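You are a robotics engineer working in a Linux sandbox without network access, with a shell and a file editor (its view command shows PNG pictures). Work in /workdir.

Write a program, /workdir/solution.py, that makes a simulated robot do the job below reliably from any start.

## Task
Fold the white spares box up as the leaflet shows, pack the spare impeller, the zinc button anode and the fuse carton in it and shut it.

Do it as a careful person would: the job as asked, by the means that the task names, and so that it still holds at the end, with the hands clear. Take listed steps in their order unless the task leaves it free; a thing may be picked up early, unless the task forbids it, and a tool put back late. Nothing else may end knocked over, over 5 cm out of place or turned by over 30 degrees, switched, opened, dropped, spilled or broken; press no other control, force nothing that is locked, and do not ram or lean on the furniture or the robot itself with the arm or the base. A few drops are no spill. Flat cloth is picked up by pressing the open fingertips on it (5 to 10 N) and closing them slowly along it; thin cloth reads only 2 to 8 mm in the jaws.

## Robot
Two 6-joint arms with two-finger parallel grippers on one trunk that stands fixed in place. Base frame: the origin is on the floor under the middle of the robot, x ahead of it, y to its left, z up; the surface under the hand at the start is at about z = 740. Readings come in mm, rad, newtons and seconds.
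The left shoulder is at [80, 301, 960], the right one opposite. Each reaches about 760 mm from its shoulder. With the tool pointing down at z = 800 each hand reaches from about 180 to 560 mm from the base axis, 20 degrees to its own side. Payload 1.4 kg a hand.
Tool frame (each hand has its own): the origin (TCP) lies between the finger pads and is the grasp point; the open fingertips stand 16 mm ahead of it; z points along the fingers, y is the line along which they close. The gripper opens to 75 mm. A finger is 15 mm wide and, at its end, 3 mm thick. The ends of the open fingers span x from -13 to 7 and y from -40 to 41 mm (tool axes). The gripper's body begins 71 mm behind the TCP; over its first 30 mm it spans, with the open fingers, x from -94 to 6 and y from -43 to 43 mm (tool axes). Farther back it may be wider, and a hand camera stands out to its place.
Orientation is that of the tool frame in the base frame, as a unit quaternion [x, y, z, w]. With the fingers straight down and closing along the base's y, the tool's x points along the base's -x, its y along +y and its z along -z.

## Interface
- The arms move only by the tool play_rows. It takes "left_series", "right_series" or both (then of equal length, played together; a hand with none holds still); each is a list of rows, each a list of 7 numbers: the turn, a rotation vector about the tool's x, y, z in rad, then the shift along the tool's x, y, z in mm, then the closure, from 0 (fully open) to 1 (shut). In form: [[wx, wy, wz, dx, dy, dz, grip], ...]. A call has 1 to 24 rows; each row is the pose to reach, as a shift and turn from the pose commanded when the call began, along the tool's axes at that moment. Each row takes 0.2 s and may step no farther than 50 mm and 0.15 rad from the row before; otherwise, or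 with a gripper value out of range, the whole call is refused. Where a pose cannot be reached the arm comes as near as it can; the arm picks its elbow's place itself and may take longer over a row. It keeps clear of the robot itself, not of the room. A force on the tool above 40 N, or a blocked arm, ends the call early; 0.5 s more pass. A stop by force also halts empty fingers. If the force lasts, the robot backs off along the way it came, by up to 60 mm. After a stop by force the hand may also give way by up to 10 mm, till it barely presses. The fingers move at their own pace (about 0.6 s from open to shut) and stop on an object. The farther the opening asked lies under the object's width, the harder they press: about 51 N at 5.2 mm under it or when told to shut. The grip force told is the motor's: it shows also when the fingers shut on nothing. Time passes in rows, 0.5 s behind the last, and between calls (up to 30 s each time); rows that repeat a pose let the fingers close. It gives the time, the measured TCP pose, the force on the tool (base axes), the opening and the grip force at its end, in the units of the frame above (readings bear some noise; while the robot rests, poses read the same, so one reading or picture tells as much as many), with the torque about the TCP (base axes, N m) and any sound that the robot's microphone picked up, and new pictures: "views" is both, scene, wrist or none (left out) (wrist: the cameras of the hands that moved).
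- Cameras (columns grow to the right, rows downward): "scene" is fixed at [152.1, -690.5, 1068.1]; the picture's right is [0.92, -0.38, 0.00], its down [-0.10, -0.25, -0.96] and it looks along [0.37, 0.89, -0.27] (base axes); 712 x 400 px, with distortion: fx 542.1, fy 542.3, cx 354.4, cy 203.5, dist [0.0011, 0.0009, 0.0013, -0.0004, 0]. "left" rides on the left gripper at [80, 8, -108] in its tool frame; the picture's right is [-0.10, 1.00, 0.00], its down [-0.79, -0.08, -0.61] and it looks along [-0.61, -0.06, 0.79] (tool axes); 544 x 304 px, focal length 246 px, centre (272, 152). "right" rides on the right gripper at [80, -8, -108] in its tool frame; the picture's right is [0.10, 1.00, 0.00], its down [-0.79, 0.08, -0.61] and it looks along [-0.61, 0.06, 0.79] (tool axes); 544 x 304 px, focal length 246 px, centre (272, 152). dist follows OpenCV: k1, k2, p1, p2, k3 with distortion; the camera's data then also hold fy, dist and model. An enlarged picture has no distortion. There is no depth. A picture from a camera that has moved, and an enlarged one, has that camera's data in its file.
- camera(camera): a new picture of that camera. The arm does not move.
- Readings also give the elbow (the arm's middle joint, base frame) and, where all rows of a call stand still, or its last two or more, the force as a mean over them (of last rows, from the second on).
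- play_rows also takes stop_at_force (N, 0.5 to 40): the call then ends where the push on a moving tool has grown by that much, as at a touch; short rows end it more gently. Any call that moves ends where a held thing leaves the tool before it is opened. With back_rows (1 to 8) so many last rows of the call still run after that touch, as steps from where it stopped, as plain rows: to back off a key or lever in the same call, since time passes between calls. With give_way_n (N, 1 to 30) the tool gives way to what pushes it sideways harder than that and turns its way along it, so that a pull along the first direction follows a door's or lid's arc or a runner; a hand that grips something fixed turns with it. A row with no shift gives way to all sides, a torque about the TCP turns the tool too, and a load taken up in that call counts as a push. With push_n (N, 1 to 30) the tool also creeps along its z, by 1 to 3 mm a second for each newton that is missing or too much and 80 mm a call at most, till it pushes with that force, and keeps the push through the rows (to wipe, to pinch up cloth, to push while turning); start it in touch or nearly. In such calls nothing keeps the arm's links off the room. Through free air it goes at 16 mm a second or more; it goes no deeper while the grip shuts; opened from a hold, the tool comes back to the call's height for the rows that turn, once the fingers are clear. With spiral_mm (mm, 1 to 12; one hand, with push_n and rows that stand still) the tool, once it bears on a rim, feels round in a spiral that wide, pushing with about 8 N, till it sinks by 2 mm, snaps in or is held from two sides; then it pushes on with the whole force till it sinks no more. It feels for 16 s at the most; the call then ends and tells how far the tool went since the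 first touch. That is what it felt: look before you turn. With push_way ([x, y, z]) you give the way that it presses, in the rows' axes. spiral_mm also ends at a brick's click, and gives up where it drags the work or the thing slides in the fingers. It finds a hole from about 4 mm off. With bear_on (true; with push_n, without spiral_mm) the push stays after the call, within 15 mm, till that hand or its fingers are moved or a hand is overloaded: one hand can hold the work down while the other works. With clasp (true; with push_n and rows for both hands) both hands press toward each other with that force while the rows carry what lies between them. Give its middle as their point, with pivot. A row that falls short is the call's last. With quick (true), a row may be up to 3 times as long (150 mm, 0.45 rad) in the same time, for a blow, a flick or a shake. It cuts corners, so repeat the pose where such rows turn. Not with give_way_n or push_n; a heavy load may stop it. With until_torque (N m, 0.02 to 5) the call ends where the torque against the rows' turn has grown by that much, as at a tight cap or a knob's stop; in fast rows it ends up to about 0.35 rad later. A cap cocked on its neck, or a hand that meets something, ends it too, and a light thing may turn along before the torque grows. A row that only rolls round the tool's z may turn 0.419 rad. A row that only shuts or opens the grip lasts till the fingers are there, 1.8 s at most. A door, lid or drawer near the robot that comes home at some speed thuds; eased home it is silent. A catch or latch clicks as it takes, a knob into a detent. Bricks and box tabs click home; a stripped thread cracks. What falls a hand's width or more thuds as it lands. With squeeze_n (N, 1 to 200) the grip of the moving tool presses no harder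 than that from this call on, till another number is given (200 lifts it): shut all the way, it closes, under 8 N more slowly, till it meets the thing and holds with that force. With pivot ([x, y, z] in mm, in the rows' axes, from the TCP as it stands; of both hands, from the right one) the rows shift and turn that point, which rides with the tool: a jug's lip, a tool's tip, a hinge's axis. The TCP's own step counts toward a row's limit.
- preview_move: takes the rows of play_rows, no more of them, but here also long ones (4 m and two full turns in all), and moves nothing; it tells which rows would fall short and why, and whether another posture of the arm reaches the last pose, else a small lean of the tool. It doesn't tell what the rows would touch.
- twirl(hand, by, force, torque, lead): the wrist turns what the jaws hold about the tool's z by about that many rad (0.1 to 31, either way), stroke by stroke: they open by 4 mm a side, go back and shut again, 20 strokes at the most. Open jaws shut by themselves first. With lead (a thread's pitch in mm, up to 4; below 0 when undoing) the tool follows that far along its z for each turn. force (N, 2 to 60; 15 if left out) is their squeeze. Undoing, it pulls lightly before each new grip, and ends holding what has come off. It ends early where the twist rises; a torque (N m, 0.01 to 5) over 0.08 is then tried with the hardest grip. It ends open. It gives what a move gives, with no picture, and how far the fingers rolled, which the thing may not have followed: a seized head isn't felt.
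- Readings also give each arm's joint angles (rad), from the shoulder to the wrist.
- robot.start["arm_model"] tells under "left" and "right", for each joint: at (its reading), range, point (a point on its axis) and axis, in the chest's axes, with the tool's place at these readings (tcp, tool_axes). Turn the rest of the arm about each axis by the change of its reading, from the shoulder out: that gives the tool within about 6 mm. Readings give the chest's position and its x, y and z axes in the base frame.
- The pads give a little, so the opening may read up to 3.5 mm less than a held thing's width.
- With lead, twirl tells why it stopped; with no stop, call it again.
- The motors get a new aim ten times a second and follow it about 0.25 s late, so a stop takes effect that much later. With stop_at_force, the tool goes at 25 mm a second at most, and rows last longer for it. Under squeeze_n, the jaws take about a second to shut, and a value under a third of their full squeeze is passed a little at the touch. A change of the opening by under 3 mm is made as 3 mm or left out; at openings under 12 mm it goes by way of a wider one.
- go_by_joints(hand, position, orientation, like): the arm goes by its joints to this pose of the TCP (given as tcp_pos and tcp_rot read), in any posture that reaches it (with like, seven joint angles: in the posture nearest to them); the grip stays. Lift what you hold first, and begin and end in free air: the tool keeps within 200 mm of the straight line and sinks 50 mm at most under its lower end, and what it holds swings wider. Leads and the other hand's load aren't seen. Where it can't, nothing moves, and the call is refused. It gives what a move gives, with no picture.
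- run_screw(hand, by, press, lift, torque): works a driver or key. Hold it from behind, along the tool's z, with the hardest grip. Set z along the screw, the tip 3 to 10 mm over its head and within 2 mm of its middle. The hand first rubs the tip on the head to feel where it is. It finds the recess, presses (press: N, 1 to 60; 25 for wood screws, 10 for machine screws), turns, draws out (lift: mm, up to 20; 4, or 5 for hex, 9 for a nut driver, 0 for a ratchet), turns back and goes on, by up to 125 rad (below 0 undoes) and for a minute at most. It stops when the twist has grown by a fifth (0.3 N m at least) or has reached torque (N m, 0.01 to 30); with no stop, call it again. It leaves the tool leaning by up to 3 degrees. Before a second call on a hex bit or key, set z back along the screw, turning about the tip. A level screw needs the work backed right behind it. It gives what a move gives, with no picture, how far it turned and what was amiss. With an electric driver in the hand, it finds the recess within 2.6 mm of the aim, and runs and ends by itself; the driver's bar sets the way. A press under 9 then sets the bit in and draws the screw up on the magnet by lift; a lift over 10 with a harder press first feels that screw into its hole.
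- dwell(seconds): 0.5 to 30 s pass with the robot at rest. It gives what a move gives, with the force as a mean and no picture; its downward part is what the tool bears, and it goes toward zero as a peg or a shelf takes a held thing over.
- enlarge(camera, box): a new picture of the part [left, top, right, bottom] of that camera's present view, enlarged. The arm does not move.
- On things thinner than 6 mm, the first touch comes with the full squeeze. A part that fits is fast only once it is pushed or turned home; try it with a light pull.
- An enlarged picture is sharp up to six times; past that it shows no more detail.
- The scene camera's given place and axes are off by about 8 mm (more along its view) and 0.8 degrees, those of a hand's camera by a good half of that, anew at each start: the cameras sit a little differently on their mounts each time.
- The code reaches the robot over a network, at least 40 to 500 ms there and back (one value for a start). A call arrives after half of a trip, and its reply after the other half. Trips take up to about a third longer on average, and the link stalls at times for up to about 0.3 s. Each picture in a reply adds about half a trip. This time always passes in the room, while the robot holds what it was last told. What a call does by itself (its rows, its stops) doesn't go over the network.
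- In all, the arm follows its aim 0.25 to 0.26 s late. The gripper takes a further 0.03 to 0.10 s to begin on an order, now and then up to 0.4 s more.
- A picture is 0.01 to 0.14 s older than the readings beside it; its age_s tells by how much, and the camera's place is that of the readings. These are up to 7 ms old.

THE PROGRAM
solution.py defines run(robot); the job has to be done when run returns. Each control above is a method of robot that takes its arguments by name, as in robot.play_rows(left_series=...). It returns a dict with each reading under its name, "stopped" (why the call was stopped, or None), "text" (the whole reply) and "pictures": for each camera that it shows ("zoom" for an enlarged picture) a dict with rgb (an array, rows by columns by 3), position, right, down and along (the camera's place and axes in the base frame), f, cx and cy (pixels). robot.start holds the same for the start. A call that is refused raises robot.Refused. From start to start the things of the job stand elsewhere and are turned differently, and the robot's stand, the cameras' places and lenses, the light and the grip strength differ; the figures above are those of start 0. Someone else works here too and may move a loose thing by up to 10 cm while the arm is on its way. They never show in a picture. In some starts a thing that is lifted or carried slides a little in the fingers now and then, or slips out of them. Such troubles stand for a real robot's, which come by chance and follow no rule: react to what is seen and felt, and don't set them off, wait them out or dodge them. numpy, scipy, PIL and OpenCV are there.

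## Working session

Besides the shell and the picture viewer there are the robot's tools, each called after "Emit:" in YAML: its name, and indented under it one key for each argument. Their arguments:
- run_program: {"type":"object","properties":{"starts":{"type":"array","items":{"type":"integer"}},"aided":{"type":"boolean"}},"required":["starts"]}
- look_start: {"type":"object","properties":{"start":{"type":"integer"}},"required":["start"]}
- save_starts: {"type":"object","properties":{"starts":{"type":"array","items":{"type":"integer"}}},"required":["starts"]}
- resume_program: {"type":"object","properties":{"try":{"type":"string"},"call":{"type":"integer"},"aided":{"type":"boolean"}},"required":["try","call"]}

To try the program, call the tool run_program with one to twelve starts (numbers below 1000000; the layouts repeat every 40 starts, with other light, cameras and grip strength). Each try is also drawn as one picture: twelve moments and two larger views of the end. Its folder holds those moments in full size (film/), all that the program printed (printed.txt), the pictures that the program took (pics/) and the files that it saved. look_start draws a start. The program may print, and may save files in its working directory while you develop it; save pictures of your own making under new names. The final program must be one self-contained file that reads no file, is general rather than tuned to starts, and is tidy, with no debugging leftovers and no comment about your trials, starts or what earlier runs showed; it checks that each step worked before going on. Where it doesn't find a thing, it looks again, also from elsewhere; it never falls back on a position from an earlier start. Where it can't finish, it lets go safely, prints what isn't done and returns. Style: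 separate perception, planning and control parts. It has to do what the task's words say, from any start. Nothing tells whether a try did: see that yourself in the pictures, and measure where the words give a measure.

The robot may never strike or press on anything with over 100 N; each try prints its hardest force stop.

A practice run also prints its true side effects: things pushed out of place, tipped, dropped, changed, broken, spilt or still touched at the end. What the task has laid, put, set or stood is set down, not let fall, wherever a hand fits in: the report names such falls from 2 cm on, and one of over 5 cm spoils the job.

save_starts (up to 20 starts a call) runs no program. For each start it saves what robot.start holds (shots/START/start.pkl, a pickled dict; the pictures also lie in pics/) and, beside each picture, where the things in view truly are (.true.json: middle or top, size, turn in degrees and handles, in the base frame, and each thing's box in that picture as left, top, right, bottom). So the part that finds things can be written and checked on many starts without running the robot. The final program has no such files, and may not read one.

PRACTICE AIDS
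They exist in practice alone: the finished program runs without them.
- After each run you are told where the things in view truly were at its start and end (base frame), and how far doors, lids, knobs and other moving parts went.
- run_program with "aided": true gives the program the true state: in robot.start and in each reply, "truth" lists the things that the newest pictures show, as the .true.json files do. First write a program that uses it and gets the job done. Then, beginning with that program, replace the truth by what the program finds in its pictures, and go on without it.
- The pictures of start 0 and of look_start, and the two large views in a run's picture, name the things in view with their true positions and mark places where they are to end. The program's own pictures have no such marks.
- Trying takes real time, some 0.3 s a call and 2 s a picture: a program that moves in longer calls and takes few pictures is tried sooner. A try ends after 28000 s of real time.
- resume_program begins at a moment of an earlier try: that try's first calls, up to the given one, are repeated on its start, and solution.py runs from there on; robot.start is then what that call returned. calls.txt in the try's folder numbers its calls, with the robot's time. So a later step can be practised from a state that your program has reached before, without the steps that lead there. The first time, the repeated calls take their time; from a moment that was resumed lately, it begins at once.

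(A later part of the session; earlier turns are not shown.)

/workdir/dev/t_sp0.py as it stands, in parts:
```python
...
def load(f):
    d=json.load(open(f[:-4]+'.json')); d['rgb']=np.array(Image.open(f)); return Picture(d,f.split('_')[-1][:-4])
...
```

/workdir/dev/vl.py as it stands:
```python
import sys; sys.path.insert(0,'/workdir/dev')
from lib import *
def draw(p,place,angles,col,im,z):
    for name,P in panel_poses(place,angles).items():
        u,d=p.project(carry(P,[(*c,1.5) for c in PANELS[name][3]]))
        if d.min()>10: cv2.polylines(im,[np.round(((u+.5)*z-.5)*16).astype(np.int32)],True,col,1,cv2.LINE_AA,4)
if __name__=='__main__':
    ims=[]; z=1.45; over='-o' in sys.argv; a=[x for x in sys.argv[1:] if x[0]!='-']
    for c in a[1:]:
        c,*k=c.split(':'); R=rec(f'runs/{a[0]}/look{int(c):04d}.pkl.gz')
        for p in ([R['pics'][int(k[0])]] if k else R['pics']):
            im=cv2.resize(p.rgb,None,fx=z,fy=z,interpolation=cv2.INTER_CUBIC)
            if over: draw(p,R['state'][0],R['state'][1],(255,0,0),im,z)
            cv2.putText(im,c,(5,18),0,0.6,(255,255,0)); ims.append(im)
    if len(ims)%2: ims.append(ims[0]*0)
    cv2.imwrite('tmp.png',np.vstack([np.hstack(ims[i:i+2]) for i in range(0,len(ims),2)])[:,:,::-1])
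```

```bash
cd /workdir && cat dev/h.py && cat dev/lib.py && cat dev/mock2.py
```

```text
# ---------------- development harness ----------------
import pickle, os, sys, time, types, traceback, gzip
np.set_printoptions(precision=1, suppress=True, linewidth=220)
RESUME = None; UNTIL = None; TRUST = False
_LOG = open('log.txt', 'w')
def log(*a): print(*a, file=_LOG, flush=True)
_m = types.ModuleType('sol'); sys.modules['sol'] = _m
def _export():
    for k, v in list(globals().items()):
        if isinstance(v, type) and not v.__module__.startswith(('scipy', 'numpy')): v.__module__ = 'sol'; setattr(_m, k, v)
CENTRES={'':('floor',(0,0)),'right back ear':('back ear+',(123,102.6)),'left back ear':('back ear-',(-123,102.6)),'right lid wing':('wing+',(112.3,204.6)),'left lid wing':('wing-',(-112.3,204.6)),'back wall':('back',(0,103.2)),'right side':('side+',(123.1,0)),'left side':('side-',(-123.1,0)),'lid':('lid',(0,201.3)),'inner wall':('inner',(0,-162.5)),'wall top':('top',(0,-133.1)),'front wall':('front',(0,-103.2)),'lid flap':('flap',(0,294.7)),'right front ear':('front ear+',(123,-102.5)),'left front ear':('front ear-',(-123,-102.5))}
ITEMS={'spare impeller':'impeller','zinc button anode':'anode','fuse carton':'carton'}
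def short(k): return k.replace(' ear','E').replace('front','f').replace('back','b').replace('side','s').replace('wing','w').replace('inner','in')
class Truth:
    def __init__(s): s.B=None; s.ang=dict.fromkeys(CREASES,0.0); s.W=np.eye(4); s.items={}; s.fresh=set(); s.tilt=0
    def update(s,L):
        T={t['name'].replace('white spares box','').strip():t for t in L}
        for k,n in ITEMS.items():
            if k in T: s.items[n]=(T[k]['centre'],T[k].get('yaw',0),T[k].get('tilt',0))
        if '' in T:
            s.tilt=T[''].get('tilt',0)
            s.B=on_table(*T['']['centre'][:2],T['']['yaw'])
        fresh={CENTRES[k][0] for k,t in T.items() if 'now' in t and k in CENTRES}
        for k,t in T.items():
            if 'now' in t and k in CENTRES: s.ang[CENTRES[k][0]]=t['now']
        s.fresh|=fresh
        seen=[(CENTRES[k],t['centre']) for k,t in T.items() if k in CENTRES]
        if len(seen)>2 and s.B is not None:
            free=[n for n in('back','lid','side+','side-','front','top') if n not in fresh]
            x0=np.r_[s.B[:2,3],yaw_of(s.B),[s.ang[n] for n in free]]
            def f(x):
                P=panel_poses(on_table(*x[:3]),{**s.ang,**dict(zip(free,x[3:]))})
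                return np.r_[np.concatenate([carry(P[n],[*c,1.5])-q for (n,c),q in seen]),0.05*(x-x0)]
            s.B=on_table(*least_squares(f,x0).x[:3])
class Counted:
    def __init__(s,robot,calls=0): s.inner=robot; s.calls=calls; s.start=robot.start; s.Refused=robot.Refused; s.truth=Truth()
    def __getattr__(s,n):
        f=getattr(s.inner,n)
        def g(**k):
            s.calls+=1; r=f(**k)
            if n=='camera' and r.get('truth'): s.truth.update(r['truth'])
            for l in r.get('text','').split('\n'):
                if l and not re.match(r'(clock|left_|right_|chest|left joints|right joints|stops so far)',l) and n not in('camera','enlarge'): log('   TEXT',s.calls,l.replace('hand out of reach, approached as far as the arm can','OOR').replace('the arm would meet','meets')[:170])
            return r
        return g
def pl(T): return f"({T[0,3]:.0f},{T[1,3]:.0f},{yaw_of(T):.1f})"
def angs(a,keys=None): return ' '.join(f"{short(k)}={v:.0f}" for k,v in a.items() if (abs(v)>2.5 if keys is None else k in keys))
def wrap_method(cls,name):
    def deco(f):
        old=getattr(cls,name); setattr(cls,name,lambda self,*a,**k:f(old,self,*a,**k)); return f
    return deco
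LOOKS=[]
_locate_box=locate_box
def locate_box(pictures,place,angles,before):
    st=_locate_box(pictures,place,angles,before); LOOKS.append((list(pictures),place,dict(angles),dict(before),st)); return st
def slim(p):
    q=copy.copy(p); q.classes=None; return q
@wrap_method(Worker,'look')
def _look(old,j,hands,before=None,subject=()):
    r=j.arms.robot; t=r.truth; t.fresh=set(); LOOKS.clear(); t0=time.process_time()
    try: old(j,hands,before,subject)
    finally:
        if LOOKS:
            pics,place,angles,bef,st=LOOKS[-1]; s=f"  look {r.calls} {hands[0][0]}{len(pics)} {pl(st.place)} wrong {st.wrong:.0f} {angs(st.angles,subject)} [{time.process_time()-t0:.0f}s]"
            if t.B is not None:
                D=inverse(t.W@t.B)@st.place; s+=f" err({D[0,3]:.1f},{D[1,3]:.1f},{yaw_of(D):.1f}) "+' '.join(f"{short(k)}:{st.angles[k]:.0f}/{t.ang[k]:.0f}" for k in CREASES if k in t.fresh and(abs(st.angles[k]-t.ang[k])>3.5 or k in subject))+(f' tilt{t.tilt}' if t.tilt else '')
            log(s)
            with gzip.open(f'look{r.calls:04d}.pkl.gz','wb',compresslevel=1) as f: pickle.dump(dict(pics=[slim(p) for p in pics],pal=j.palettes,place=place,angles=angles,before=bef,state=tuple(st),B=None if t.B is None else t.W@t.B,ang=dict(t.ang),fresh=set(t.fresh)),f)
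    if TRUST and t.B is not None: j.set_place(t.W@t.B); j.angles.update({k:t.ang[k] for k in t.fresh})
@wrap_method(Worker,'travel')
def _travel(old,j,hand,q,grip=None):
    old(j,hand,q,grip)
    if j.tight<-1: log('   tight route',hand,round(j.tight),j.arms.robot.calls)
@wrap_method(Worker,'see_spares')
def _see(old,j,p):
    f=old(j,p); t=j.arms.robot.truth
    with gzip.open(f'spare{j.arms.robot.calls:04d}.pkl.gz','wb',compresslevel=1) as g: pickle.dump(dict(pic=slim(p),pal=j.palettes,place=j.place,angles=dict(j.angles),packed=set(j.packed),found=f,spares=dict(j.spares),true={n:(carry(t.W,v[0]),v[1],v[2]) for n,v in t.items.items()}),g)
    log('  spares',j.arms.robot.calls,p.camera[0],*[f"{n}{pl(j.spares[n])}"+(f" err{(j.spares[n][:3,3]-carry(t.W,t.items[n][0]))[:2]}" if n in t.items else '') for n in f]); return f
@wrap_method(Worker,'perform')
def _perform(old,j,script):
    c=j.arms.robot.calls
    try: old(j,script)
    finally: log('  script',getattr(script,'name',''),f"{c}-{j.arms.robot.calls}",f"w{j.arms.width(script.hand):.1f}")
_sinit=Script.__init__
def _named(self,*a,**k): _sinit(self,*a,**k); self.name=sys._getframe(1).f_code.co_name
Script.__init__=_named
@wrap_method(Job,'recover')
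def _recover(old,j,h): log('  RECOVER',j.arms.robot.calls,h); old(j,h)
@wrap_method(Job,'grasp')
def _grasp(old,j,name,plan):
    tr=old(j,name,plan); log('  grasp',name,j.arms.robot.calls,tr and (tr.hand,pl(tr.take),round(np.degrees(np.arccos(-tr.take[2,2]))),'->',pl(tr.put),round(j.arms.width(tr.hand),1))); return tr
@wrap_method(Job,'calibrate')
def _cal(old,j,hand,count):
    c=j.arms.robot.calls; p=old(j,hand,count); t=j.arms.robot.truth
    if t.B is not None: t.W=j.place@inverse(t.B)
    log('  calibrate',hand,f"{c}-{j.arms.robot.calls}",pl(j.place),'true',t.B is not None and pl(t.B),'misfit',round(j.calibration.solve(1),2),'tips',j.calibration.fingertips.get(hand) is not None); return p
SENT=[]
@wrap_method(Arms,'send')
def _send(old,a,orders,o):
    old(a,orders,o); SENT.append((a.robot.calls,{h:(a.at(h),a.goal(h),a.felt(h),a.width(h),a.push[h]) for h in HANDS},list(orders)))
def checkpoint(j,k):
    r=j.arms.robot; reply=j.arms.reply; j.arms.robot=None; j.arms.reply={k:v for k,v in reply.items() if k not in('pictures','truth')}
    try:
        with gzip.open(f'stage{k:02d}.pkl.gz','wb',compresslevel=1) as f: pickle.dump((j,r.calls,r.truth),f)
    finally: j.arms.robot=r; j.arms.reply=reply
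def run(robot):
    _export(); first=0
    if RESUME:
        job,calls,truth=pickle.load(gzip.open(RESUME)); job.arms.robot=Counted(robot,calls); job.arms.robot.truth=truth; job.arms.reply=robot.start; first=int(RESUME.split('stage')[1][:2])+1
        for site in job.sites.values(): site.box=job
    else: job=Job(Arms(Counted(robot)))
    r=job.arms.robot; what='start'
    try:
        for k,(what,action) in enumerate(job.stages()):
            if k<first: continue
            if UNTIL is not None and k>UNTIL: break
            log(f"STAGE {k} {what} call {r.calls} clock {job.arms.reply['clock']:.0f} {time.strftime('%H:%M:%S')}"); action()
            if k==0: log('  leaflet',pl(job.leaflet),'table',yaw_of(job.table.place),job.table.low,job.table.high,' | '.join(f"{n} {pl(s.place)}={s.score:.0f}" for n,s in job.sites.items()))
            checkpoint(job,k); log('  saved',k,r.calls)
        else: print('ALL DONE',r.calls); log('ALL DONE',angs(job.angles),'TRUE',angs(r.truth.ang))
        if UNTIL is None: job.withdraw()
    except Exception as e:
        print('FAILED',what,r.calls,repr(e)[:200]); log('FAILED',what,traceback.format_exc()[-900:])
    pickle.dump(SENT,open('sent.pkl','wb'))
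import sys,pickle,json,glob,os,numpy as np,cv2
_G={'__name__':'sol'}; exec(compile(''.join(open(f).read() for f in sorted(glob.glob('/workdir/src/[a-z]_*.py'))),'src','exec'),_G); globals().update({k:v for k,v in _G.items() if not k.startswith('__')})
np.set_printoptions(precision=2,suppress=True,linewidth=200)
def start(s): return pickle.load(open(f'/workdir/shots/{s}/start.pkl','rb'))
def things(s):
    T={}
    for f in glob.glob(f'/workdir/shots/{s}/pics/*.true.json'):
        for t in json.load(open(f))['things']: T[t['name'].replace('white spares box','').strip()]=t
    return T
def loadpic(f):
    c=json.load(open(f.replace('.png','.json'))); c['rgb']=cv2.imread(f)[:,:,::-1]; return Picture(c,os.path.basename(f)[4:-4])
import types as _t,gzip
_m=_t.ModuleType('sol'); _m.__dict__.update(_G); sys.modules['sol']=_m
class Truth: pass
_m.Truth=Truth
for _k,_v in list(_G.items()):
    if isinstance(_v,type) and not _v.__module__.startswith(('scipy','numpy')): _v.__module__='sol'
def stage(run,k): return pickle.load(gzip.open(f'/workdir/runs/{run}/stage{k:02d}.pkl.gz'))
def rec(f): return pickle.load(gzip.open(f))
"""kinematic dry run with true perception: python3 dev/mock2.py LAYOUT..."""
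import sys,pickle,os,json,time,numpy as np
os.makedirs('/tmp/mock',exist_ok=True); os.chdir('/tmp/mock'); sys.path.insert(0,'/workdir/dev')
from lib import *
from lib import _G
L=pickle.load(open('/workdir/layouts.pkl','rb'))
REAL=pickle.load(open('/workdir/real.pkl','rb')) if os.path.exists('/workdir/real.pkl') else {}
class Refused(Exception): pass
class M:
    Refused=Refused
    def __init__(m,st): m.start=st; m.r=dict(st); m.aim={h:forward(h,joints_read(h,st)) for h in HANDS}; m.calls=0; m.w=None
    def put(m,h,T):
        q,room=solve_arm(h,T); sg=SIDE[h]; m.aim[h]=T
        m.r[h+'_joint angles']=[-sg*q[0],q[1],0,q[2],q[3],np.pi/2+sg*q[4],-sg*q[5]]; return room,q
    def play_rows(m,**k):
        m.r=dict(m.r,stopped=None,text=''); m.calls+=1
        for h in HANDS:
            rows=k.get(h+'_series')
            if rows:
                A=m.aim[h]; prev=A; assert len(rows)<=24
                for r in rows:
                    T=A@pose(spin(r[:3]),r[3:6]); d,a=gap(prev,T); prev=T
                    assert d<50 and a<8.59
                    m.put(h,T)
                m.r[h+'_grip_width']=75*(1-rows[-1][6])
        return m.r
    def dwell(m,seconds): return m.r
NOTE={}; CUR=['']
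def note(k,v):
    k=CUR[0]+':'+k
    if v<NOTE.get(k,1e9): NOTE[k]=round(v)
_play=Arms.play
def play(a,series,**o):
    j=J[0]
    for h,rows in series.items():
        g=opposite(h)
        for i,(q,push,grip) in enumerate(rows):
            if i%3 and i<len(rows)-1: continue
            oth=a.model[g].tool(series[g][min(i,len(series[g])-1)][0]) if g in series else a.goal(g)
            c=j.clearances(h,a.model[h].tool(q),75*(1-grip),{},(oth,a.width(g))); c.pop('table'); c.pop('spares',0)
            c['joint']=np.degrees(min((q-JOINT_LOW).min(),(JOINT_HIGH-q).min()))
            for k,v in c.items():
                if v<(-8 if k=='arm' else -2): note(k,v)
    _play(a,series,**o)
Arms.play=play; Arms.settle=lambda *a,**k:None
J=[None]
class MJ(Job):
    def survey(j):
        d=L[j.s]; j.arms.play({h:[(PARK[h],NO_PUSH,OPEN)] for h in HANDS}); j.set_place(d['B'])
        if j.s in REAL: j.leaflet,j.table,j.spares=REAL[j.s][0],Table(*REAL[j.s][1]),dict(REAL[j.s][2])
        else:
            j.leaflet=d['L']; j.table=Table(*d['o']); T=things(j.s)
            for k,n in {'spare impeller':'impeller','zinc button anode':'anode','fuse carton':'carton'}.items(): j.spares[n]=on_table(*T[k]['centre'][:2],T[k].get('yaw',0))
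        j.bench=Bench(j.place); j.bench.votes['all']+=5; j.bench.votes['table']+=5
        j.sites=plan_sites(j,j.models)
    def calibrate(j,*a): pass
    def look(j,hands,before=None,subject=()):
        h=hands[0]; q=next(j.viewpoints(j.models[h],j.place[:3,3],300,j.arms.hands()[opposite(h)]),None)
        if q is None: note('noview',0)
        else: j.travel(h,q)
        j.seen=True
    def photograph(j,c): return None
    def see_spares(j,p): return list(j.spares)
    def check_grip(j,*a): pass
    def travel(j,h,q,grip=None):
        Job.travel(j,h,q,grip)
        if j.tight<-3: note('route',j.tight)
    def perform(j,s):
        s.strokes=[k._replace(reads=None) for k in s.strokes]; Job.perform(j,s); j.arms.clicks+=1
    def set_aside(j,name,taken):
        a=j.spares[name]; Job.set_aside(j,name,taken); j.moves.append(f"{name[0]}{a[:2,3].round().astype(int)}>{j.spares[name][:2,3].round().astype(int)}".replace(' ',','))
for s in map(int,sys.argv[1:]):
    r=M(start(s)); j=MJ(Arms(r)); j.s=s; j.moves=[]; J[0]=j; NOTE.clear(); t=time.time(); res='ok'
    try:
        for k,(what,act) in enumerate(j.stages()): CUR[0]=str(k); act()
    except Trouble as e: res=f'TROUBLE {what}: {e}'
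    except KeyError as e: res='nodata'
    print(s,res,f"{time.time()-t:.0f}s c{r.calls}",' '.join(f"{n[0]}{x.place[0,3]:.0f},{x.place[1,3]:.0f}={x.score:.0f}" for n,x in j.sites.items() if n=='tray' or x.score<8),*j.moves,NOTE,flush=True)
```

```bash
cd /workdir; ls dev; cat dev/tl.py
```

```text
balls.npy
bm.py
bm2.py
bm3.py
bm4.py
cal.py
common.py
e1.py
e10.py
e11.py
e12.py
e13.py
e14.py
e15.py
e16.py
e17.py
e2.py
e3.py
e4.py
e5.py
e6.py
e7.py
e8.py
e9.py
feas.py
fit0.py
fr.py
h.py
jc.py
jc2.py
kin0.py
kin1.py
lay.py
lib.py
lib0.py
loo.py
mock.py
mock2.py
pr0.py
pr1.py
pr2.py
pr3.py
pr4.py
prof.py
rect.py
sites.py
sites2.py
stiff.py
sv.py
t.py
t2.py
t3.py
t_sp0.py
t_sp1.py
tl.py
top.py
tr.py
vl.py
vw.py
x1.py
x2.py
import sys,time; sys.path.insert(0,'/workdir/dev')
from vl import *
def short(k): return k.replace(' ear','E').replace('front','f').replace('back','b').replace('side','s').replace('wing','w').replace('inner','in')
def prep(R):
    for p in R['pics']: p.classes=R['pal'][p.camera].classes(p.rgb)
    return R['pics']
if __name__=='__main__':
  a=[x for x in sys.argv[1:] if x[0]!='-']; ims=[]
  for f in ([f'runs/{a[0]}/look{int(c):04d}.pkl.gz' for c in a[1:]] or sorted(glob.glob(f'runs/{a[0]}/look*.gz'))):
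    R=rec(f); pics=prep(R); t=time.time(); ang,bef=dict(R['angles']),dict(R['before'])
    if '-t' in sys.argv:   # true creases for what was not worked
        for k in CREASES:
            if ang[k]==bef[k]: ang[k]=bef[k]=R['ang'][k]
    fit=locate_box(pics,R['place'],ang,bef); S=fit.shape; D=inverse(R['B'])@S.place; w=[k for k in CREASES if ang[k]!=bef[k]]
    print(f[-11:-7],len(pics),f"mis {fit.misfit():.2f} err({D[0,3]:.1f},{D[1,3]:.1f},{yaw_of(D):.1f}) {time.time()-t:.1f}s",*[f"{short(k)}:{S.angles[k]:.0f}/{R['ang'][k]:.0f}"+(f"[{min(fit.evidence({k:S.angles[k]+d}) for d in(-15,15)):.0f}]" if k in w else '') for k in CREASES if k in w or abs(S.angles[k]-R['ang'][k])>3])
    if '-v' in sys.argv:
        for p,b in zip(pics,fit.behind):
            im=p.rgb.copy(); draw(p,S.place,S.angles,(255,0,0),im,1); e=S.expected(p,b); ims.append(np.hstack([im,(np.dstack([e,p.classes['brown'],p.hidden*0.6+0.3*p.blind])*255).clip(0,255).astype(np.uint8)]))
  if ims: cv2.imwrite('tmp.png',np.vstack(ims)[:,:,::-1])
```

```bash
cd /workdir && grep -h "TEXT" runs/054_start35/log.txt | sed 's/TEXT [0-9]* //' | sed 's/[0-9]\+\(\.[0-9]\+\)\?/N/g' | sort | uniq -c | sort -rn | head -30; grep -h "out of reach" -r runs/054_start35/*.txt | head -5 | cut -c1-400; grep -h "OOR" runs/054_start35/log.txt | head -12; ls runs/054_start35 | head -30
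```

```text
    216    stops so far: N, the hardest at N N
     16    left hand out of reach, approached as far as the arm can: row N (row N: the arm would meet the other arm; short by N mm and N
      4    left hand out of reach, approached as far as the arm can: row N (row N: the arm would meet the robot's body; short by N mm and 
      3    left hand out of reach, approached as far as the arm can: row N (row N: the arm would meet the robot's body; short by N mm and N
      3    left hand out of reach, approached as far as the arm can: row N (row N: the arm would meet the other arm; short by N mm and N.
      2    stopped in row N (right hand): the force on the tool passed its limit at N N (the readings are from after the stop); the command
      1    stopped in row N (left hand): the force on the tool passed its limit at N N (the readings are from after the stop); the commande
      1    right hand out of reach, approached as far as the arm can: row N (row N: the arm would meet the other arm; short by N mm and N.
      1    right hand out of reach, approached as far as the arm can: row N (row N: the arm would meet the other arm; short by N mm and N
      1    left hand out of reach, approached as far as the arm can: row N (row N: the arm would meet the robot's body; short by N mm and
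      1    left hand out of reach, approached as far as the arm can: row N (row N: the arm would meet the other arm; short by N mm and N 
      1    left hand out of reach, approached as far as the arm can: row N (row N: joint N at its end (N is at the shoulder); short by N mm
      1    left hand out of reach, approached as far as the arm can: row N (row N: joint N at its end (N is at the shoulder); short by N m
   TEXT 179 left hand out of reach, approached as far as the arm can: row 1 (row 1: the arm would meet the other arm; short by 31.0 mm and 0.0
   TEXT 183 right hand out of reach, approached as far as the arm can: row 1 (row 1: the arm would meet the other arm; short by 10.0 mm and 0.
   TEXT 184 right hand out of reach, approached as far as the arm can: row 1 (row 1: the arm would meet the other arm; short by 6.0 mm and 0.0
   TEXT 185 left hand out of reach, approached as far as the arm can: row 1 (row 1: the arm would meet the other arm; short by 31.0 mm and 0.0
   TEXT 187 left hand out of reach, approached as far as the arm can: row 1 (row 1: the arm would meet the other arm; short by 13.0 mm and 0.1
calls.txt
film
film.png
log.txt
look0091.pkl.gz
look0105.pkl.gz
look0143.pkl.gz
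look0160.pkl.gz
look0178.pkl.gz
look0186.pkl.gz
look0196.pkl.gz
look0206.pkl.gz
look0215.pkl.gz
look0226.pkl.gz
look0239.pkl.gz
look0248.pkl.gz
look0255.pkl.gz
look0271.pkl.gz
look0280.pkl.gz
look0291.pkl.gz
look0302.pkl.gz
look0315.pkl.gz
look0327.pkl.gz
look0345.pkl.gz
look0356.pkl.gz
look0368.pkl.gz
look0388.pkl.gz
look0396.pkl.gz
look0414.pkl.gz
look0428.pkl.gz
```

```bash
cd /workdir && grep -n -A3 -B3 "^179\b\|^ *179" runs/054_start35/calls.txt | cut -c1-330 | head -20; grep -h "reach\|short by" runs/054_start35/calls.txt | head -3 | cut -c1-500; cat runs/054_start35/log.txt | grep -v "stops so far" | sed -n 1,75p | cut -c1-220; cat dev/x2.py | head -50
```

```text
176-176 398.4 s play_rows
177-177 402.1 s play_rows
178-178 402.3 s camera
179:179 403.7 s play_rows
180-180 405.3 s play_rows
181-181 406.4 s play_rows
182-182 407.6 s play_rows
STAGE 0 look over the table call 0 clock 0 08:50:06
  calibrate left 2-15 (347,49,-178.7) true (354,55,-178.0) misfit 1.03 tips True
  calibrate right 23-37 (347,49,-178.5) true (354,55,-178.0) misfit 0.82 tips True
  spares 47 r carton(412,-431,140.2) err[1.5 0.3]
  spares 49 l impeller(309,357,0.0) err[-0.7  2.4]
  spares 51 l anode(402,288,0.0) err[-1.1  1.7]
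  leaflet (610,-40,-10.0) table 0.0 [ 221.8 -655.7] [861.8 644.3] tray (386,40,180.0)=14 | lid (358,20,180.0)=14 | wing+ (470,60,174.0)=14 | wing- (456,60,162.0)=14 | flap (456,60,168.0)=14 | shut (456,60,168.0)=14
  saved 0 51
STAGE 1 lay the flat box within reach call 51 clock 106 08:50:49
  spares 53 r carton(414,-430,141.0) err[2.5 1.8]
  spares 58 r carton(415,-432,141.0) err[ 4.  -0.2]
  grasp carton 62 ('right', '(413,-430,141.0)', 0, '->', '(427,-479,154.1)', 44.6)
  spares 70 l anode(402,290,0.0) err[-1.6  3.2]
  spares 75 l anode(405,288,0.0) err[1.9 1.2]
  spares 79 l anode(404,287,0.0) err[0.9 0.2]
  grasp anode 83 ('left', '(401,288,152.8)', 0, '->', '(467,340,-174.4)', 47.0)
  look 91 l1 (346,52,-178.9) wrong 0  [0s] err(0.3,-2.5,-0.3) 
  script drag 91-95 w0.0
  script drag 95-103 w0.0
  look 105 l1 (378,40,-179.4) wrong 41  [0s] err(0.5,-1.9,-0.1) 
  calibrate left 105-121 (379,37,-179.3) true (385,44,-178.8) misfit 0.86 tips True
  calibrate right 121-137 (379,38,-179.2) true (385,44,-178.8) misfit 0.82 tips True
  saved 1 137
STAGE 2 raise the sides call 137 clock 268 08:51:48
  script hold_floor 137-141 w0.0
  look 143 l1 (375,39,-179.4) wrong 0 s-=-3 [0s] err(4.3,-0.9,-0.2) s-:-3/0
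  script raise_side 143-158 w25.7
  look 160 l1 (368,38,-176.1) wrong 0 s-=84 [0s] err(2.4,-2.7,-0.3) s-:84/82
  saved 2 160
STAGE 3 raise the sides call 160 clock 340 08:52:26
   TEXT 174 stopped in row 14 (right hand): the force on the tool passed its limit at 40 N (the readings are from after the stop); the command
  script raise_side 160-174 w26.5
  RECOVER 174 stopped in row 14 (right hand): the force on the tool passed its limit at 40 N (the readings are from after the stop); the commanded pose is now the measured one
  look 178 l1 (370,37,-176.9) wrong 0 s+=76 [0s] err(2.5,-0.6,-0.0) s+:76/80
  saved 3 178
STAGE 4 raise the sides call 178 clock 402 08:53:01
   TEXT 179 left hand out of reach, approached as far as the arm can: row 1 (row 1: the arm would meet the other arm; short by 31.0 mm and 0.0
   TEXT 183 right hand out of reach, approached as far as the arm can: row 1 (row 1: the arm would meet the other arm; short by 10.0 mm and 0.
   TEXT 184 right hand out of reach, approached as far as the arm can: row 1 (row 1: the arm would meet the other arm; short by 6.0 mm and 0.0
  script hold_floor 178-184 w0.0
   TEXT 185 left hand out of reach, approached as far as the arm can: row 1 (row 1: the arm would meet the other arm; short by 31.0 mm and 0.0
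  look 186 l1 (371,39,-176.6) wrong 0 s-=83 [0s] err(1.4,-2.5,0.2) s+:76/80 s-:83/82
   TEXT 187 left hand out of reach, approached as far as the arm can: row 1 (row 1: the arm would meet the other arm; short by 13.0 mm and 0.1
   TEXT 192 left hand out of reach, approached as far as the arm can: row 10 (row 10: the arm would meet the other arm; short by 9.0 mm and 0.
   TEXT 194 left hand out of reach, approached as far as the arm can: row 2 (row 2: the arm would meet the other arm; short by 9.0 mm and 0.03
  script press_side 186-194 w0.0
   TEXT 195 left hand out of reach, approached as far as the arm can: row 1 (row 1: the arm would meet the other arm; short by 38.0 mm and 0.0
  look 196 l1 (372,38,-176.6) wrong 0 s-=87 [0s] err(1.1,-1.3,0.2) s+:75/80 s-:87/82 fE-:-7/-2 bE-:-12/-1
  saved 4 196
STAGE 5 raise the sides call 196 clock 437 08:53:12
   TEXT 197 left hand out of reach, approached as far as the arm can: row 1 (row 1: the arm would meet the other arm; short by 30.0 mm and 0.0
   TEXT 198 left hand out of reach, approached as far as the arm can: row 1 (row 1: the arm would meet the other arm; short by 16.0 mm and 0.0
   TEXT 201 left hand out of reach, approached as far as the arm can: row 1 (row 1: the arm would meet the other arm; short by 14.0 mm and 0.0
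   TEXT 204 left hand out of reach, approached as far as the arm can: row 15 (row 15: the arm would meet the other arm; short by 5.0 mm and 0.
  script press_side 196-204 w0.0
  look 206 l1 (369,37,-177.0) wrong 0 s+=88 [0s] err(3.6,0.0,-0.1) s+:88/80 fE+:-12/-1 bE+:-12/-1 s-:87/82 fE-:-7/-2 bE-:-12/-1
  saved 5 206
STAGE 6 fold the front ears in call 206 clock 468 08:53:22
  script hold_floor 207-213 w0.0
   TEXT 214 left hand out of reach, approached as far as the arm can: row 3 (row 3: joint 6 at its end (1 is at the shoulder); short by 10.0 m
  look 215 l1 (371,38,-176.9) wrong 0 fE-=-7 [0s] err(2.2,-1.5,0.0) s+:88/80 fE+:-12/-1 bE+:-12/-1 s-:86/82 bE-:-12/-1
  script fold_ear 215-221 w0.0
  RECOVER 221 the left jaws read 0.0 mm where they should hold card
   TEXT 222 left hand out of reach, approached as far as the arm can: row 6 (row 6: the arm would meet the robot's body; short by 8.0 mm and 0
   TEXT 223 left hand out of reach, approached as far as the arm can: row 1 (row 1: the arm would meet the robot's body; short by 10.0 mm and 
   TEXT 225 left hand out of reach, approached as far as the arm can: row 1 (row 1: the arm would meet the robot's body; short by 27.0 mm and 
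  look 226 l1 (371,39,-176.8) wrong 0 fE-=88 [0s] err(2.2,-2.6,0.1) s+:88/80 fE+:-12/-1 bE+:-12/-1 s-:86/82 bE-:-12/-1
  saved 6 226
STAGE 7 fold the front ears in call 226 clock 504 08:53:34
  script hold_floor 226-232 w0.0
   TEXT 235 left hand out of reach, approached as far as the arm can: row 7 (row 7: the arm would meet the robot's body; short by 12.0 mm and 
   TEXT 238 left hand out of reach, approached as far as the arm can: row 3 (row 3: joint 6 at its end (1 is at the shoulder); short by 3.0 mm
  look 239 l3 (374,38,-176.9) wrong 1443 fE+=-12 [2s] err(-0.9,-1.0,-0.0) s+:88/80 fE+:-12/-1 bE+:-12/-1 fE-:88/-2 bE-:-12/-1
   TEXT 240 left hand out of reach, approached as far as the arm can: row 17 (row 17: the arm would meet the robot's body; short by 3.0 mm and
   TEXT 240 stopped in row 17 (left hand): the force on the tool passed its limit at 41 N (the readings are from after the stop); the commande

def run(robot):
    _export()
    arms=Arms(Counted(robot)); arms.play({hand: [(PARK[hand], NO_PUSH, 0.5)] * 4 for hand in HANDS})
    rng=np.random.default_rng(1); out=[]
    def rows(h,qs,g):
        back=inverse(forward(h,arms.told[h])); return [[*map(float,spin_of(D[:3,:3])),*map(float,D[:3,3]),g] for D in (back@forward(h,q) for q in qs)]
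    def rand(h,zhi):
        while True:
            at=np.array([rng.uniform(250,500),SIDE[h]*rng.uniform(-90,140),rng.uniform(750,zhi)])
            az=azimuth_of(at-arm_base(h)); T=pose(turn(Z,az)@turn(Y,rng.uniform(-55,20))@turn(X,rng.uniform(-40,40))@turn(Z,rng.uniform(-110,110))@DOWN,at)
            q,room=solve_arm(h,T)
            if room>0.06 and box_distance(carry(T,np.vstack(hand_points(75))),*BEAM).min()>40: return q
    for k in range(520):
        h=HANDS[k%2]; o=opposite(h); g=float(rng.choice([1,1,0.5,0]))
        qo=rand(o,830); q=rand(h,830 if k%4<2 else 950)
        if k>=420: qo=PARK[o]
        az=np.linspace(q[0]+SIDE[h]*0.75,q[0]-SIDE[h]*(0.45 if k<420 else 1.2),22); az=np.clip(az,-2.5,2.5)
        qs=[np.r_[SIDE[h]*0.6,q[1:]]]*2+[np.r_[a,q[1:]] for a in az]; qos=[np.r_[SIDE[o]*0.5,qo[1:]]]+[qo]*23
        try: t=robot.preview_move(**{h+'_series':rows(h,qs,g),o+'_series':rows(o,qos,g)})['text']
        except robot.Refused as e: t='REF '+str(e)
        out.append((h,qs,qo,g,t))
    pickle.dump(out,open('probe.pkl','wb'))
    # how calls end
    q=PARK['left']; log('before',np.degrees(arms.joints('left')),np.degrees(arms.joints('right')))
    for over in (0.02,0.05,0.2):
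        qs=[q+np.r_[0,0,0,d,0,0] for d in list(np.linspace(0,1.535-1.4+over,6))+list(np.linspace(1.535-1.4+over,-0.1,8))]
        qo=[PARK['right']+np.r_[d,0,0,0,0,0] for d in np.linspace(0,0.3,14)]
        rep=robot.play_rows(left_series=rows('left',qs,0.5),right_series=rows('right',qo,0.5))
        log(over,[l for l in rep['text'].split('\n') if 'reach' in l],np.degrees(joints_read('left',rep)),np.degrees(joints_read('right',rep)))
        for h in HANDS:
            T=forward(h,PARK[h]); rep=robot.go_by_joints(hand=h,position=list(map(float,T[:3,3])),orientation=list(map(float,Rotation.from_matrix(T[:3,:3]).as_quat())))
        log('   back',np.degrees(joints_read('left',rep)),np.degrees(joints_read('right',rep)))
```

```bash
cd /workdir && cat dev/tr.py; cat dev/vl.py; python3 - <<'E'
import pickle,numpy as np
np.set_printoptions(precision=1,suppress=True,linewidth=200)
S=pickle.load(open('runs/054_start35/sent.pkl','rb'))
for c,d,o in S:
    if 138<=c<=176:
        at,goal,felt,w,push=d['right']; print(c,o,at[:3,3],at[:3,3]-goal[:3,3],felt,push)
E
```

```text
import sys; sys.path.insert(0,'/workdir/dev')
from lib import *
S=pickle.load(open(f'runs/{sys.argv[1]}/sent.pkl','rb')); a,b=map(int,sys.argv[2:4])
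np.set_printoptions(precision=0,suppress=True)
for c,H,mv in S:
    if a<=c<=b:
        s=f'{c}'
        for h in HANDS:
            at,goal,felt,w,push=H[h]; d,an=gap(at,goal)
            s+=f" {h[0].upper() if h in mv else h[0]} {at[:3,3]} off {d:.0f}/{an:.1f} w{w:.0f}"+(f" felt{felt}" if push.any() else '')
        print(s,'apart %.0f'%hands_apart({h:H[h][0] for h in HANDS},{h:H[h][3] for h in HANDS}))
import sys; sys.path.insert(0,'/workdir/dev')
from lib import *
def draw(p,place,angles,col,im,z):
    for name,P in panel_poses(place,angles).items():
        u,d=p.project(carry(P,[(*c,1.5) for c in PANELS[name][3]]))
        if d.min()>10: cv2.polylines(im,[np.round(((u+.5)*z-.5)*16).astype(np.int32)],True,col,1,cv2.LINE_AA,4)
if __name__=='__main__':
    ims=[]; z=1.45; over='-o' in sys.argv; a=[x for x in sys.argv[1:] if x[0]!='-']
    for c in a[1:]:
        c,*k=c.split(':'); R=rec(f'runs/{a[0]}/look{int(c):04d}.pkl.gz')
        for p in ([R['pics'][int(k[0])]] if k else R['pics']):
            im=cv2.resize(p.rgb,None,fx=z,fy=z,interpolation=cv2.INTER_CUBIC)
            if over: draw(p,R['state'][0],R['state'][1],(255,0,0),im,z)
            cv2.putText(im,c,(5,18),0,0.6,(255,255,0)); ims.append(im)
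    if len(ims)%2: ims.append(ims[0]*0)
    cv2.imwrite('tmp.png',np.vstack([np.hstack(ims[i:i+2]) for i in range(0,len(ims),2)])[:,:,::-1])
138 ['right'] [382.2 -18.9 785.8] [ 2.3 -2.9 -2.1] [ 0.1  1.4 -0.8] [0. 0. 0.]
139 ['right'] [380.4 -15.8 788.1] [0.5 0.3 0.1] [-0.1  0.4  0.1] [0. 0. 0.]
140 ['right'] [381.8  -0.8 768.5] [2.  0.9 1. ] [ 0.5  1.3 -2.2] [0. 0. 0.]
141 ['right'] [375.7  -8.1 752.4] [-4.  -6.4 -7. ] [ -0.1   0.7 -22.7] [  0.   0. -22.]
142 ['left'] [375.7  -8.1 752.4] [-4.  -6.4 -7. ] [ -0.1   0.7 -22.7] [  0.   0. -22.]
144 ['left'] [375.7  -8.1 752.4] [-4.  -6.4 -7. ] [ -0.1   0.7 -22.7] [  0.   0. -22.]
145 ['left'] [375.7  -8.1 752.4] [-4.  -6.4 -7. ] [ -0.1   0.7 -22.7] [  0.   0. -22.]
146 ['left'] [375.7  -8.1 752.4] [-4.  -6.4 -7. ] [ -0.1   0.7 -22.7] [  0.   0. -22.]
147 ['left'] [375.7  -8.1 752.4] [-4.  -6.4 -7. ] [ -0.1   0.7 -22.7] [  0.   0. -22.]
148 ['left'] [375.7  -8.1 752.4] [-4.  -6.4 -7. ] [ -0.1   0.7 -22.7] [  0.   0. -22.]
149 ['left'] [375.8  -8.2 752.4] [-3.9 -6.5 -7.1] [ -0.1   0.8 -22.7] [  0.   0. -22.]
150 ['left'] [375.8  -8.2 752.4] [-3.9 -6.5 -7.1] [ -0.1   0.8 -22.7] [  0.   0. -22.]
151 ['left'] [375.8  -8.2 752.4] [-3.9 -6.5 -7.1] [ -0.1   0.8 -22.7] [  0.   0. -22.]
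152 ['left'] [375.8  -8.2 752.4] [-3.9 -6.5 -7.1] [ -0.1   0.8 -22.7] [  0.   0. -22.]
153 ['left'] [375.2  -7.6 752.4] [-4.5 -5.9 -7.1] [ -0.1   0.5 -22.3] [  0.   0. -22.]
154 ['left'] [375.1  -7.7 752.3] [-4.6 -6.  -7.1] [ -0.1   0.5 -22.3] [  0.   0. -22.]
155 ['left'] [374.4  -8.2 752.6] [-5.3 -6.5 -6.9] [ -0.1   0.7 -22.4] [  0.   0. -22.]
156 ['left'] [369.7  -9.  752.7] [-10.   -7.3  -6.7] [  0.3   0.9 -23. ] [  0.   0. -22.]
158 ['left'] [369.5  -9.4 752.5] [-10.2  -7.7  -7. ] [  0.3   0.9 -22.9] [  0.   0. -22.]
159 ['left'] [369.5  -9.4 752.5] [-10.2  -7.7  -7. ] [  0.3   0.9 -22.9] [  0.   0. -22.]
161 ['left'] [369.5  -9.4 752.5] [-10.2  -7.7  -7. ] [  0.3   0.9 -22.9] [  0.   0. -22.]
162 ['left'] [369.5  -9.4 752.5] [-10.2  -7.7  -7. ] [  0.3   0.9 -22.9] [  0.   0. -22.]
163 ['left'] [369.5  -9.4 752.5] [-10.2  -7.7  -7. ] [  0.3   0.9 -22.9] [  0.   0. -22.]
164 ['left'] [369.5  -9.4 752.5] [-10.2  -7.7  -7. ] [  0.3   0.9 -22.9] [  0.   0. -22.]
165 ['left'] [369.5  -9.4 752.5] [-10.2  -7.7  -7. ] [  0.3   0.9 -22.9] [  0.   0. -22.]
166 ['left'] [369.5  -9.4 752.5] [-10.2  -7.7  -7. ] [  0.3   0.9 -22.9] [  0.   0. -22.]
167 ['left'] [369.5  -9.4 752.5] [-10.2  -7.7  -7. ] [  0.3   0.9 -22.9] [  0.   0. -22.]
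168 ['left'] [369.5  -9.4 752.5] [-10.2  -7.7  -7. ] [  0.3   0.9 -22.9] [  0.   0. -22.]
169 ['left'] [369.5  -9.4 752.5] [-10.2  -7.7  -7. ] [  0.3   0.9 -22.9] [  0.   0. -22.]
170 ['left'] [370.8  -8.4 752.8] [-8.9 -6.7 -6.7] [  0.2   0.8 -22.7] [  0.   0. -22.]
171 ['left'] [370.6  -8.6 753.1] [-9.1 -6.9 -6.4] [  0.3   0.9 -22.9] [  0.   0. -22.]
172 ['left'] [371.2  -8.5 752.8] [-8.5 -6.8 -6.7] [  0.2   0.7 -22.7] [  0.   0. -22.]
174 ['left'] [376.   -2.  758.9] [-3.7 -0.3 -0.6] [  0.5   0.9 -24.4] [  0.   0. -22.]
175 ['left'] [376.2  -2.3 758.8] [ 0.2 -0.2 -0.1] [-0.   0.4 -0.1] [0. 0. 0.]
176 ['right'] [373.  -34.9 790.3] [-3.9 -6.7 -5.3] [0.3 0.9 2.1] [0. 0. 0.]
```

```bash
cd /workdir && python3 dev/tr.py 054_start35 150 178 | cut -c1-200; python3 dev/tr.py 054_start35 330 338 | cut -c1-200; grep -n "33[0-9]" runs/054_start35/log.txt | cut -c1-200 | tail -5
```

```text
150 L [490. 141. 782.] off 8/1.6 w40 felt[ 1. -4. -1.] r [376.  -8. 752.] off 10/2.0 w0 felt[ -0.   1. -23.] apart 64
151 L [493. 174. 777.] off 5/0.8 w40 r [376.  -8. 752.] off 10/2.0 w0 felt[ -0.   1. -23.] apart 128
152 L [494. 128. 798.] off 5/1.3 w40 r [376.  -8. 752.] off 10/2.0 w0 felt[ -0.   1. -23.] apart 90
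153 L [494. 140. 784.] off 6/1.4 w2 r [375.  -8. 752.] off 10/2.0 w0 felt[ -0.   1. -22.] apart 106
154 L [429. 140. 781.] off 7/3.0 w3 felt[-3.  1. -3.] r [375.  -8. 752.] off 10/2.0 w0 felt[ -0.   1. -22.] apart 59
155 L [474. 171. 774.] off 12/3.2 w3 felt[-4. -1.  2.] r [374.  -8. 753.] off 11/2.1 w0 felt[ -0.   1. -22.] apart 59
156 L [443. 172. 765.] off 19/4.7 w3 felt[-4. -3. -1.] r [370.  -9. 753.] off 14/2.9 w0 felt[  0.   1. -23.] apart 59
158 L [470. 174. 823.] off 4/0.6 w26 r [370.  -9. 752.] off 15/3.0 w0 felt[  0.   1. -23.] apart 78
159 L [256. 108. 934.] off 6/0.8 w26 r [370.  -9. 752.] off 15/3.0 w0 felt[  0.   1. -23.] apart 84
161 L [240. 159. 793.] off 4/1.0 w40 r [370.  -9. 752.] off 15/3.0 w0 felt[  0.   1. -23.] apart 86
162 L [242. 157. 793.] off 2/0.6 w40 r [370.  -9. 752.] off 15/3.0 w0 felt[  0.   1. -23.] apart 83
163 L [243. 158. 793.] off 1/0.4 w40 r [370.  -9. 752.] off 15/3.0 w0 felt[  0.   1. -23.] apart 84
164 L [236. 154. 771.] off 2/0.3 w40 r [370.  -9. 752.] off 15/3.0 w0 felt[  0.   1. -23.] apart 82
165 L [240. 139. 760.] off 5/1.0 w40 felt[-0. -4. -2.] r [370.  -9. 752.] off 15/3.0 w0 felt[  0.   1. -23.] apart 67
166 L [240. 126. 785.] off 4/1.1 w40 felt[-0. -4. -1.] r [370.  -9. 752.] off 15/3.0 w0 felt[  0.   1. -23.] apart 26
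167 L [235. 165. 778.] off 1/0.7 w40 r [370.  -9. 752.] off 15/3.0 w0 felt[  0.   1. -23.] apart 101
168 L [237. 118. 800.] off 4/1.4 w40 r [370.  -9. 752.] off 15/3.0 w0 felt[  0.   1. -23.] apart 52
169 L [235. 127. 788.] off 2/0.7 w2 r [370.  -9. 752.] off 15/3.0 w0 felt[  0.   1. -23.] apart 67
170 L [302. 130. 788.] off 4/2.5 w3 felt[ 3. -0. -5.] r [371.  -8. 753.] off 13/2.6 w0 felt[  0.   1. -23.] apart 69
171 L [264. 152. 781.] off 9/2.7 w2 felt[ 3. -1.  0.] r [371.  -9. 753.] off 13/2.7 w0 felt[  0.   1. -23.] apart 103
172 L [293. 155. 773.] off 12/4.8 w3 felt[ 4. -0.  1.] r [371.  -9. 753.] off 13/2.6 w0 felt[  0.   1. -23.] apart 94
174 L [270. 152. 779.] off 46/0.8 w26 r [376.  -2. 759.] off 4/0.8 w0 felt[  1.   1. -24.] apart 94
175 L [269. 164. 824.] off 2/0.5 w49 r [376.  -2. 759.] off 0/0.1 w0 apart 124
176 l [269. 165. 824.] off 2/0.5 w49 R [373. -35. 790.] off 9/2.7 w0 apart 132
177 L [208. -85. 926.] off 4/0.4 w49 r [373. -35. 790.] off 9/2.6 w0 apart 25
330 L [360. 219. 792.] off 1/0.2 w40 r [366. -33. 753.] off 12/2.9 w0 felt[ -0.  -0. -20.] apart 172
331 L [360. 219. 792.] off 1/0.2 w40 r [366. -33. 753.] off 12/2.9 w0 felt[ -0.  -0. -20.] apart 172
332 L [361. 213. 769.] off 2/0.4 w40 r [366. -33. 753.] off 12/2.9 w0 felt[ -0.  -0. -20.] apart 167
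333 L [364. 201. 759.] off 4/1.0 w41 felt[ 0. -7. -3.] r [367. -34. 753.] off 12/3.0 w0 felt[ -0.   0. -20.] apart 157
334 L [365. 177. 799.] off 18/3.4 w40 felt[ 1. -4.  1.] r [367. -34. 752.] off 13/3.1 w0 felt[ -0.   0. -20.] apart 130
335 L [365. 167. 829.] off 11/2.3 w40 felt[ 0. -1.  2.] r [367. -34. 753.] off 12/3.1 w0 felt[ -0.   0. -21.] apart 131
336 L [366. 135. 846.] off 30/0.7 w40 felt[-2. -7. -8.] r [372. -27. 760.] off 3/1.1 w0 felt[  0.   1. -22.] apart 96
337 L [371. 146. 899.] off 13/2.2 w62 r [371. -29. 759.] off 3/0.7 w0 apart 103
338 l [371. 146. 899.] off 13/2.2 w62 R [369. -62. 794.] off 6/2.1 w0 apart 125
240:  script raise_front 327-336 w40.0
241:  RECOVER 336 stopped in row 12 (right hand): the force on the tool passed its limit at 40 N (the readings are from after the stop); the commanded pose is now the measured one
242:   TEXT 337 stops so far: 3, the hardest at 41 N
243:   TEXT 338 stops so far: 3, the hardest at 41 N
244:   TEXT 339 stops so far: 3, the hardest at 41 N
```

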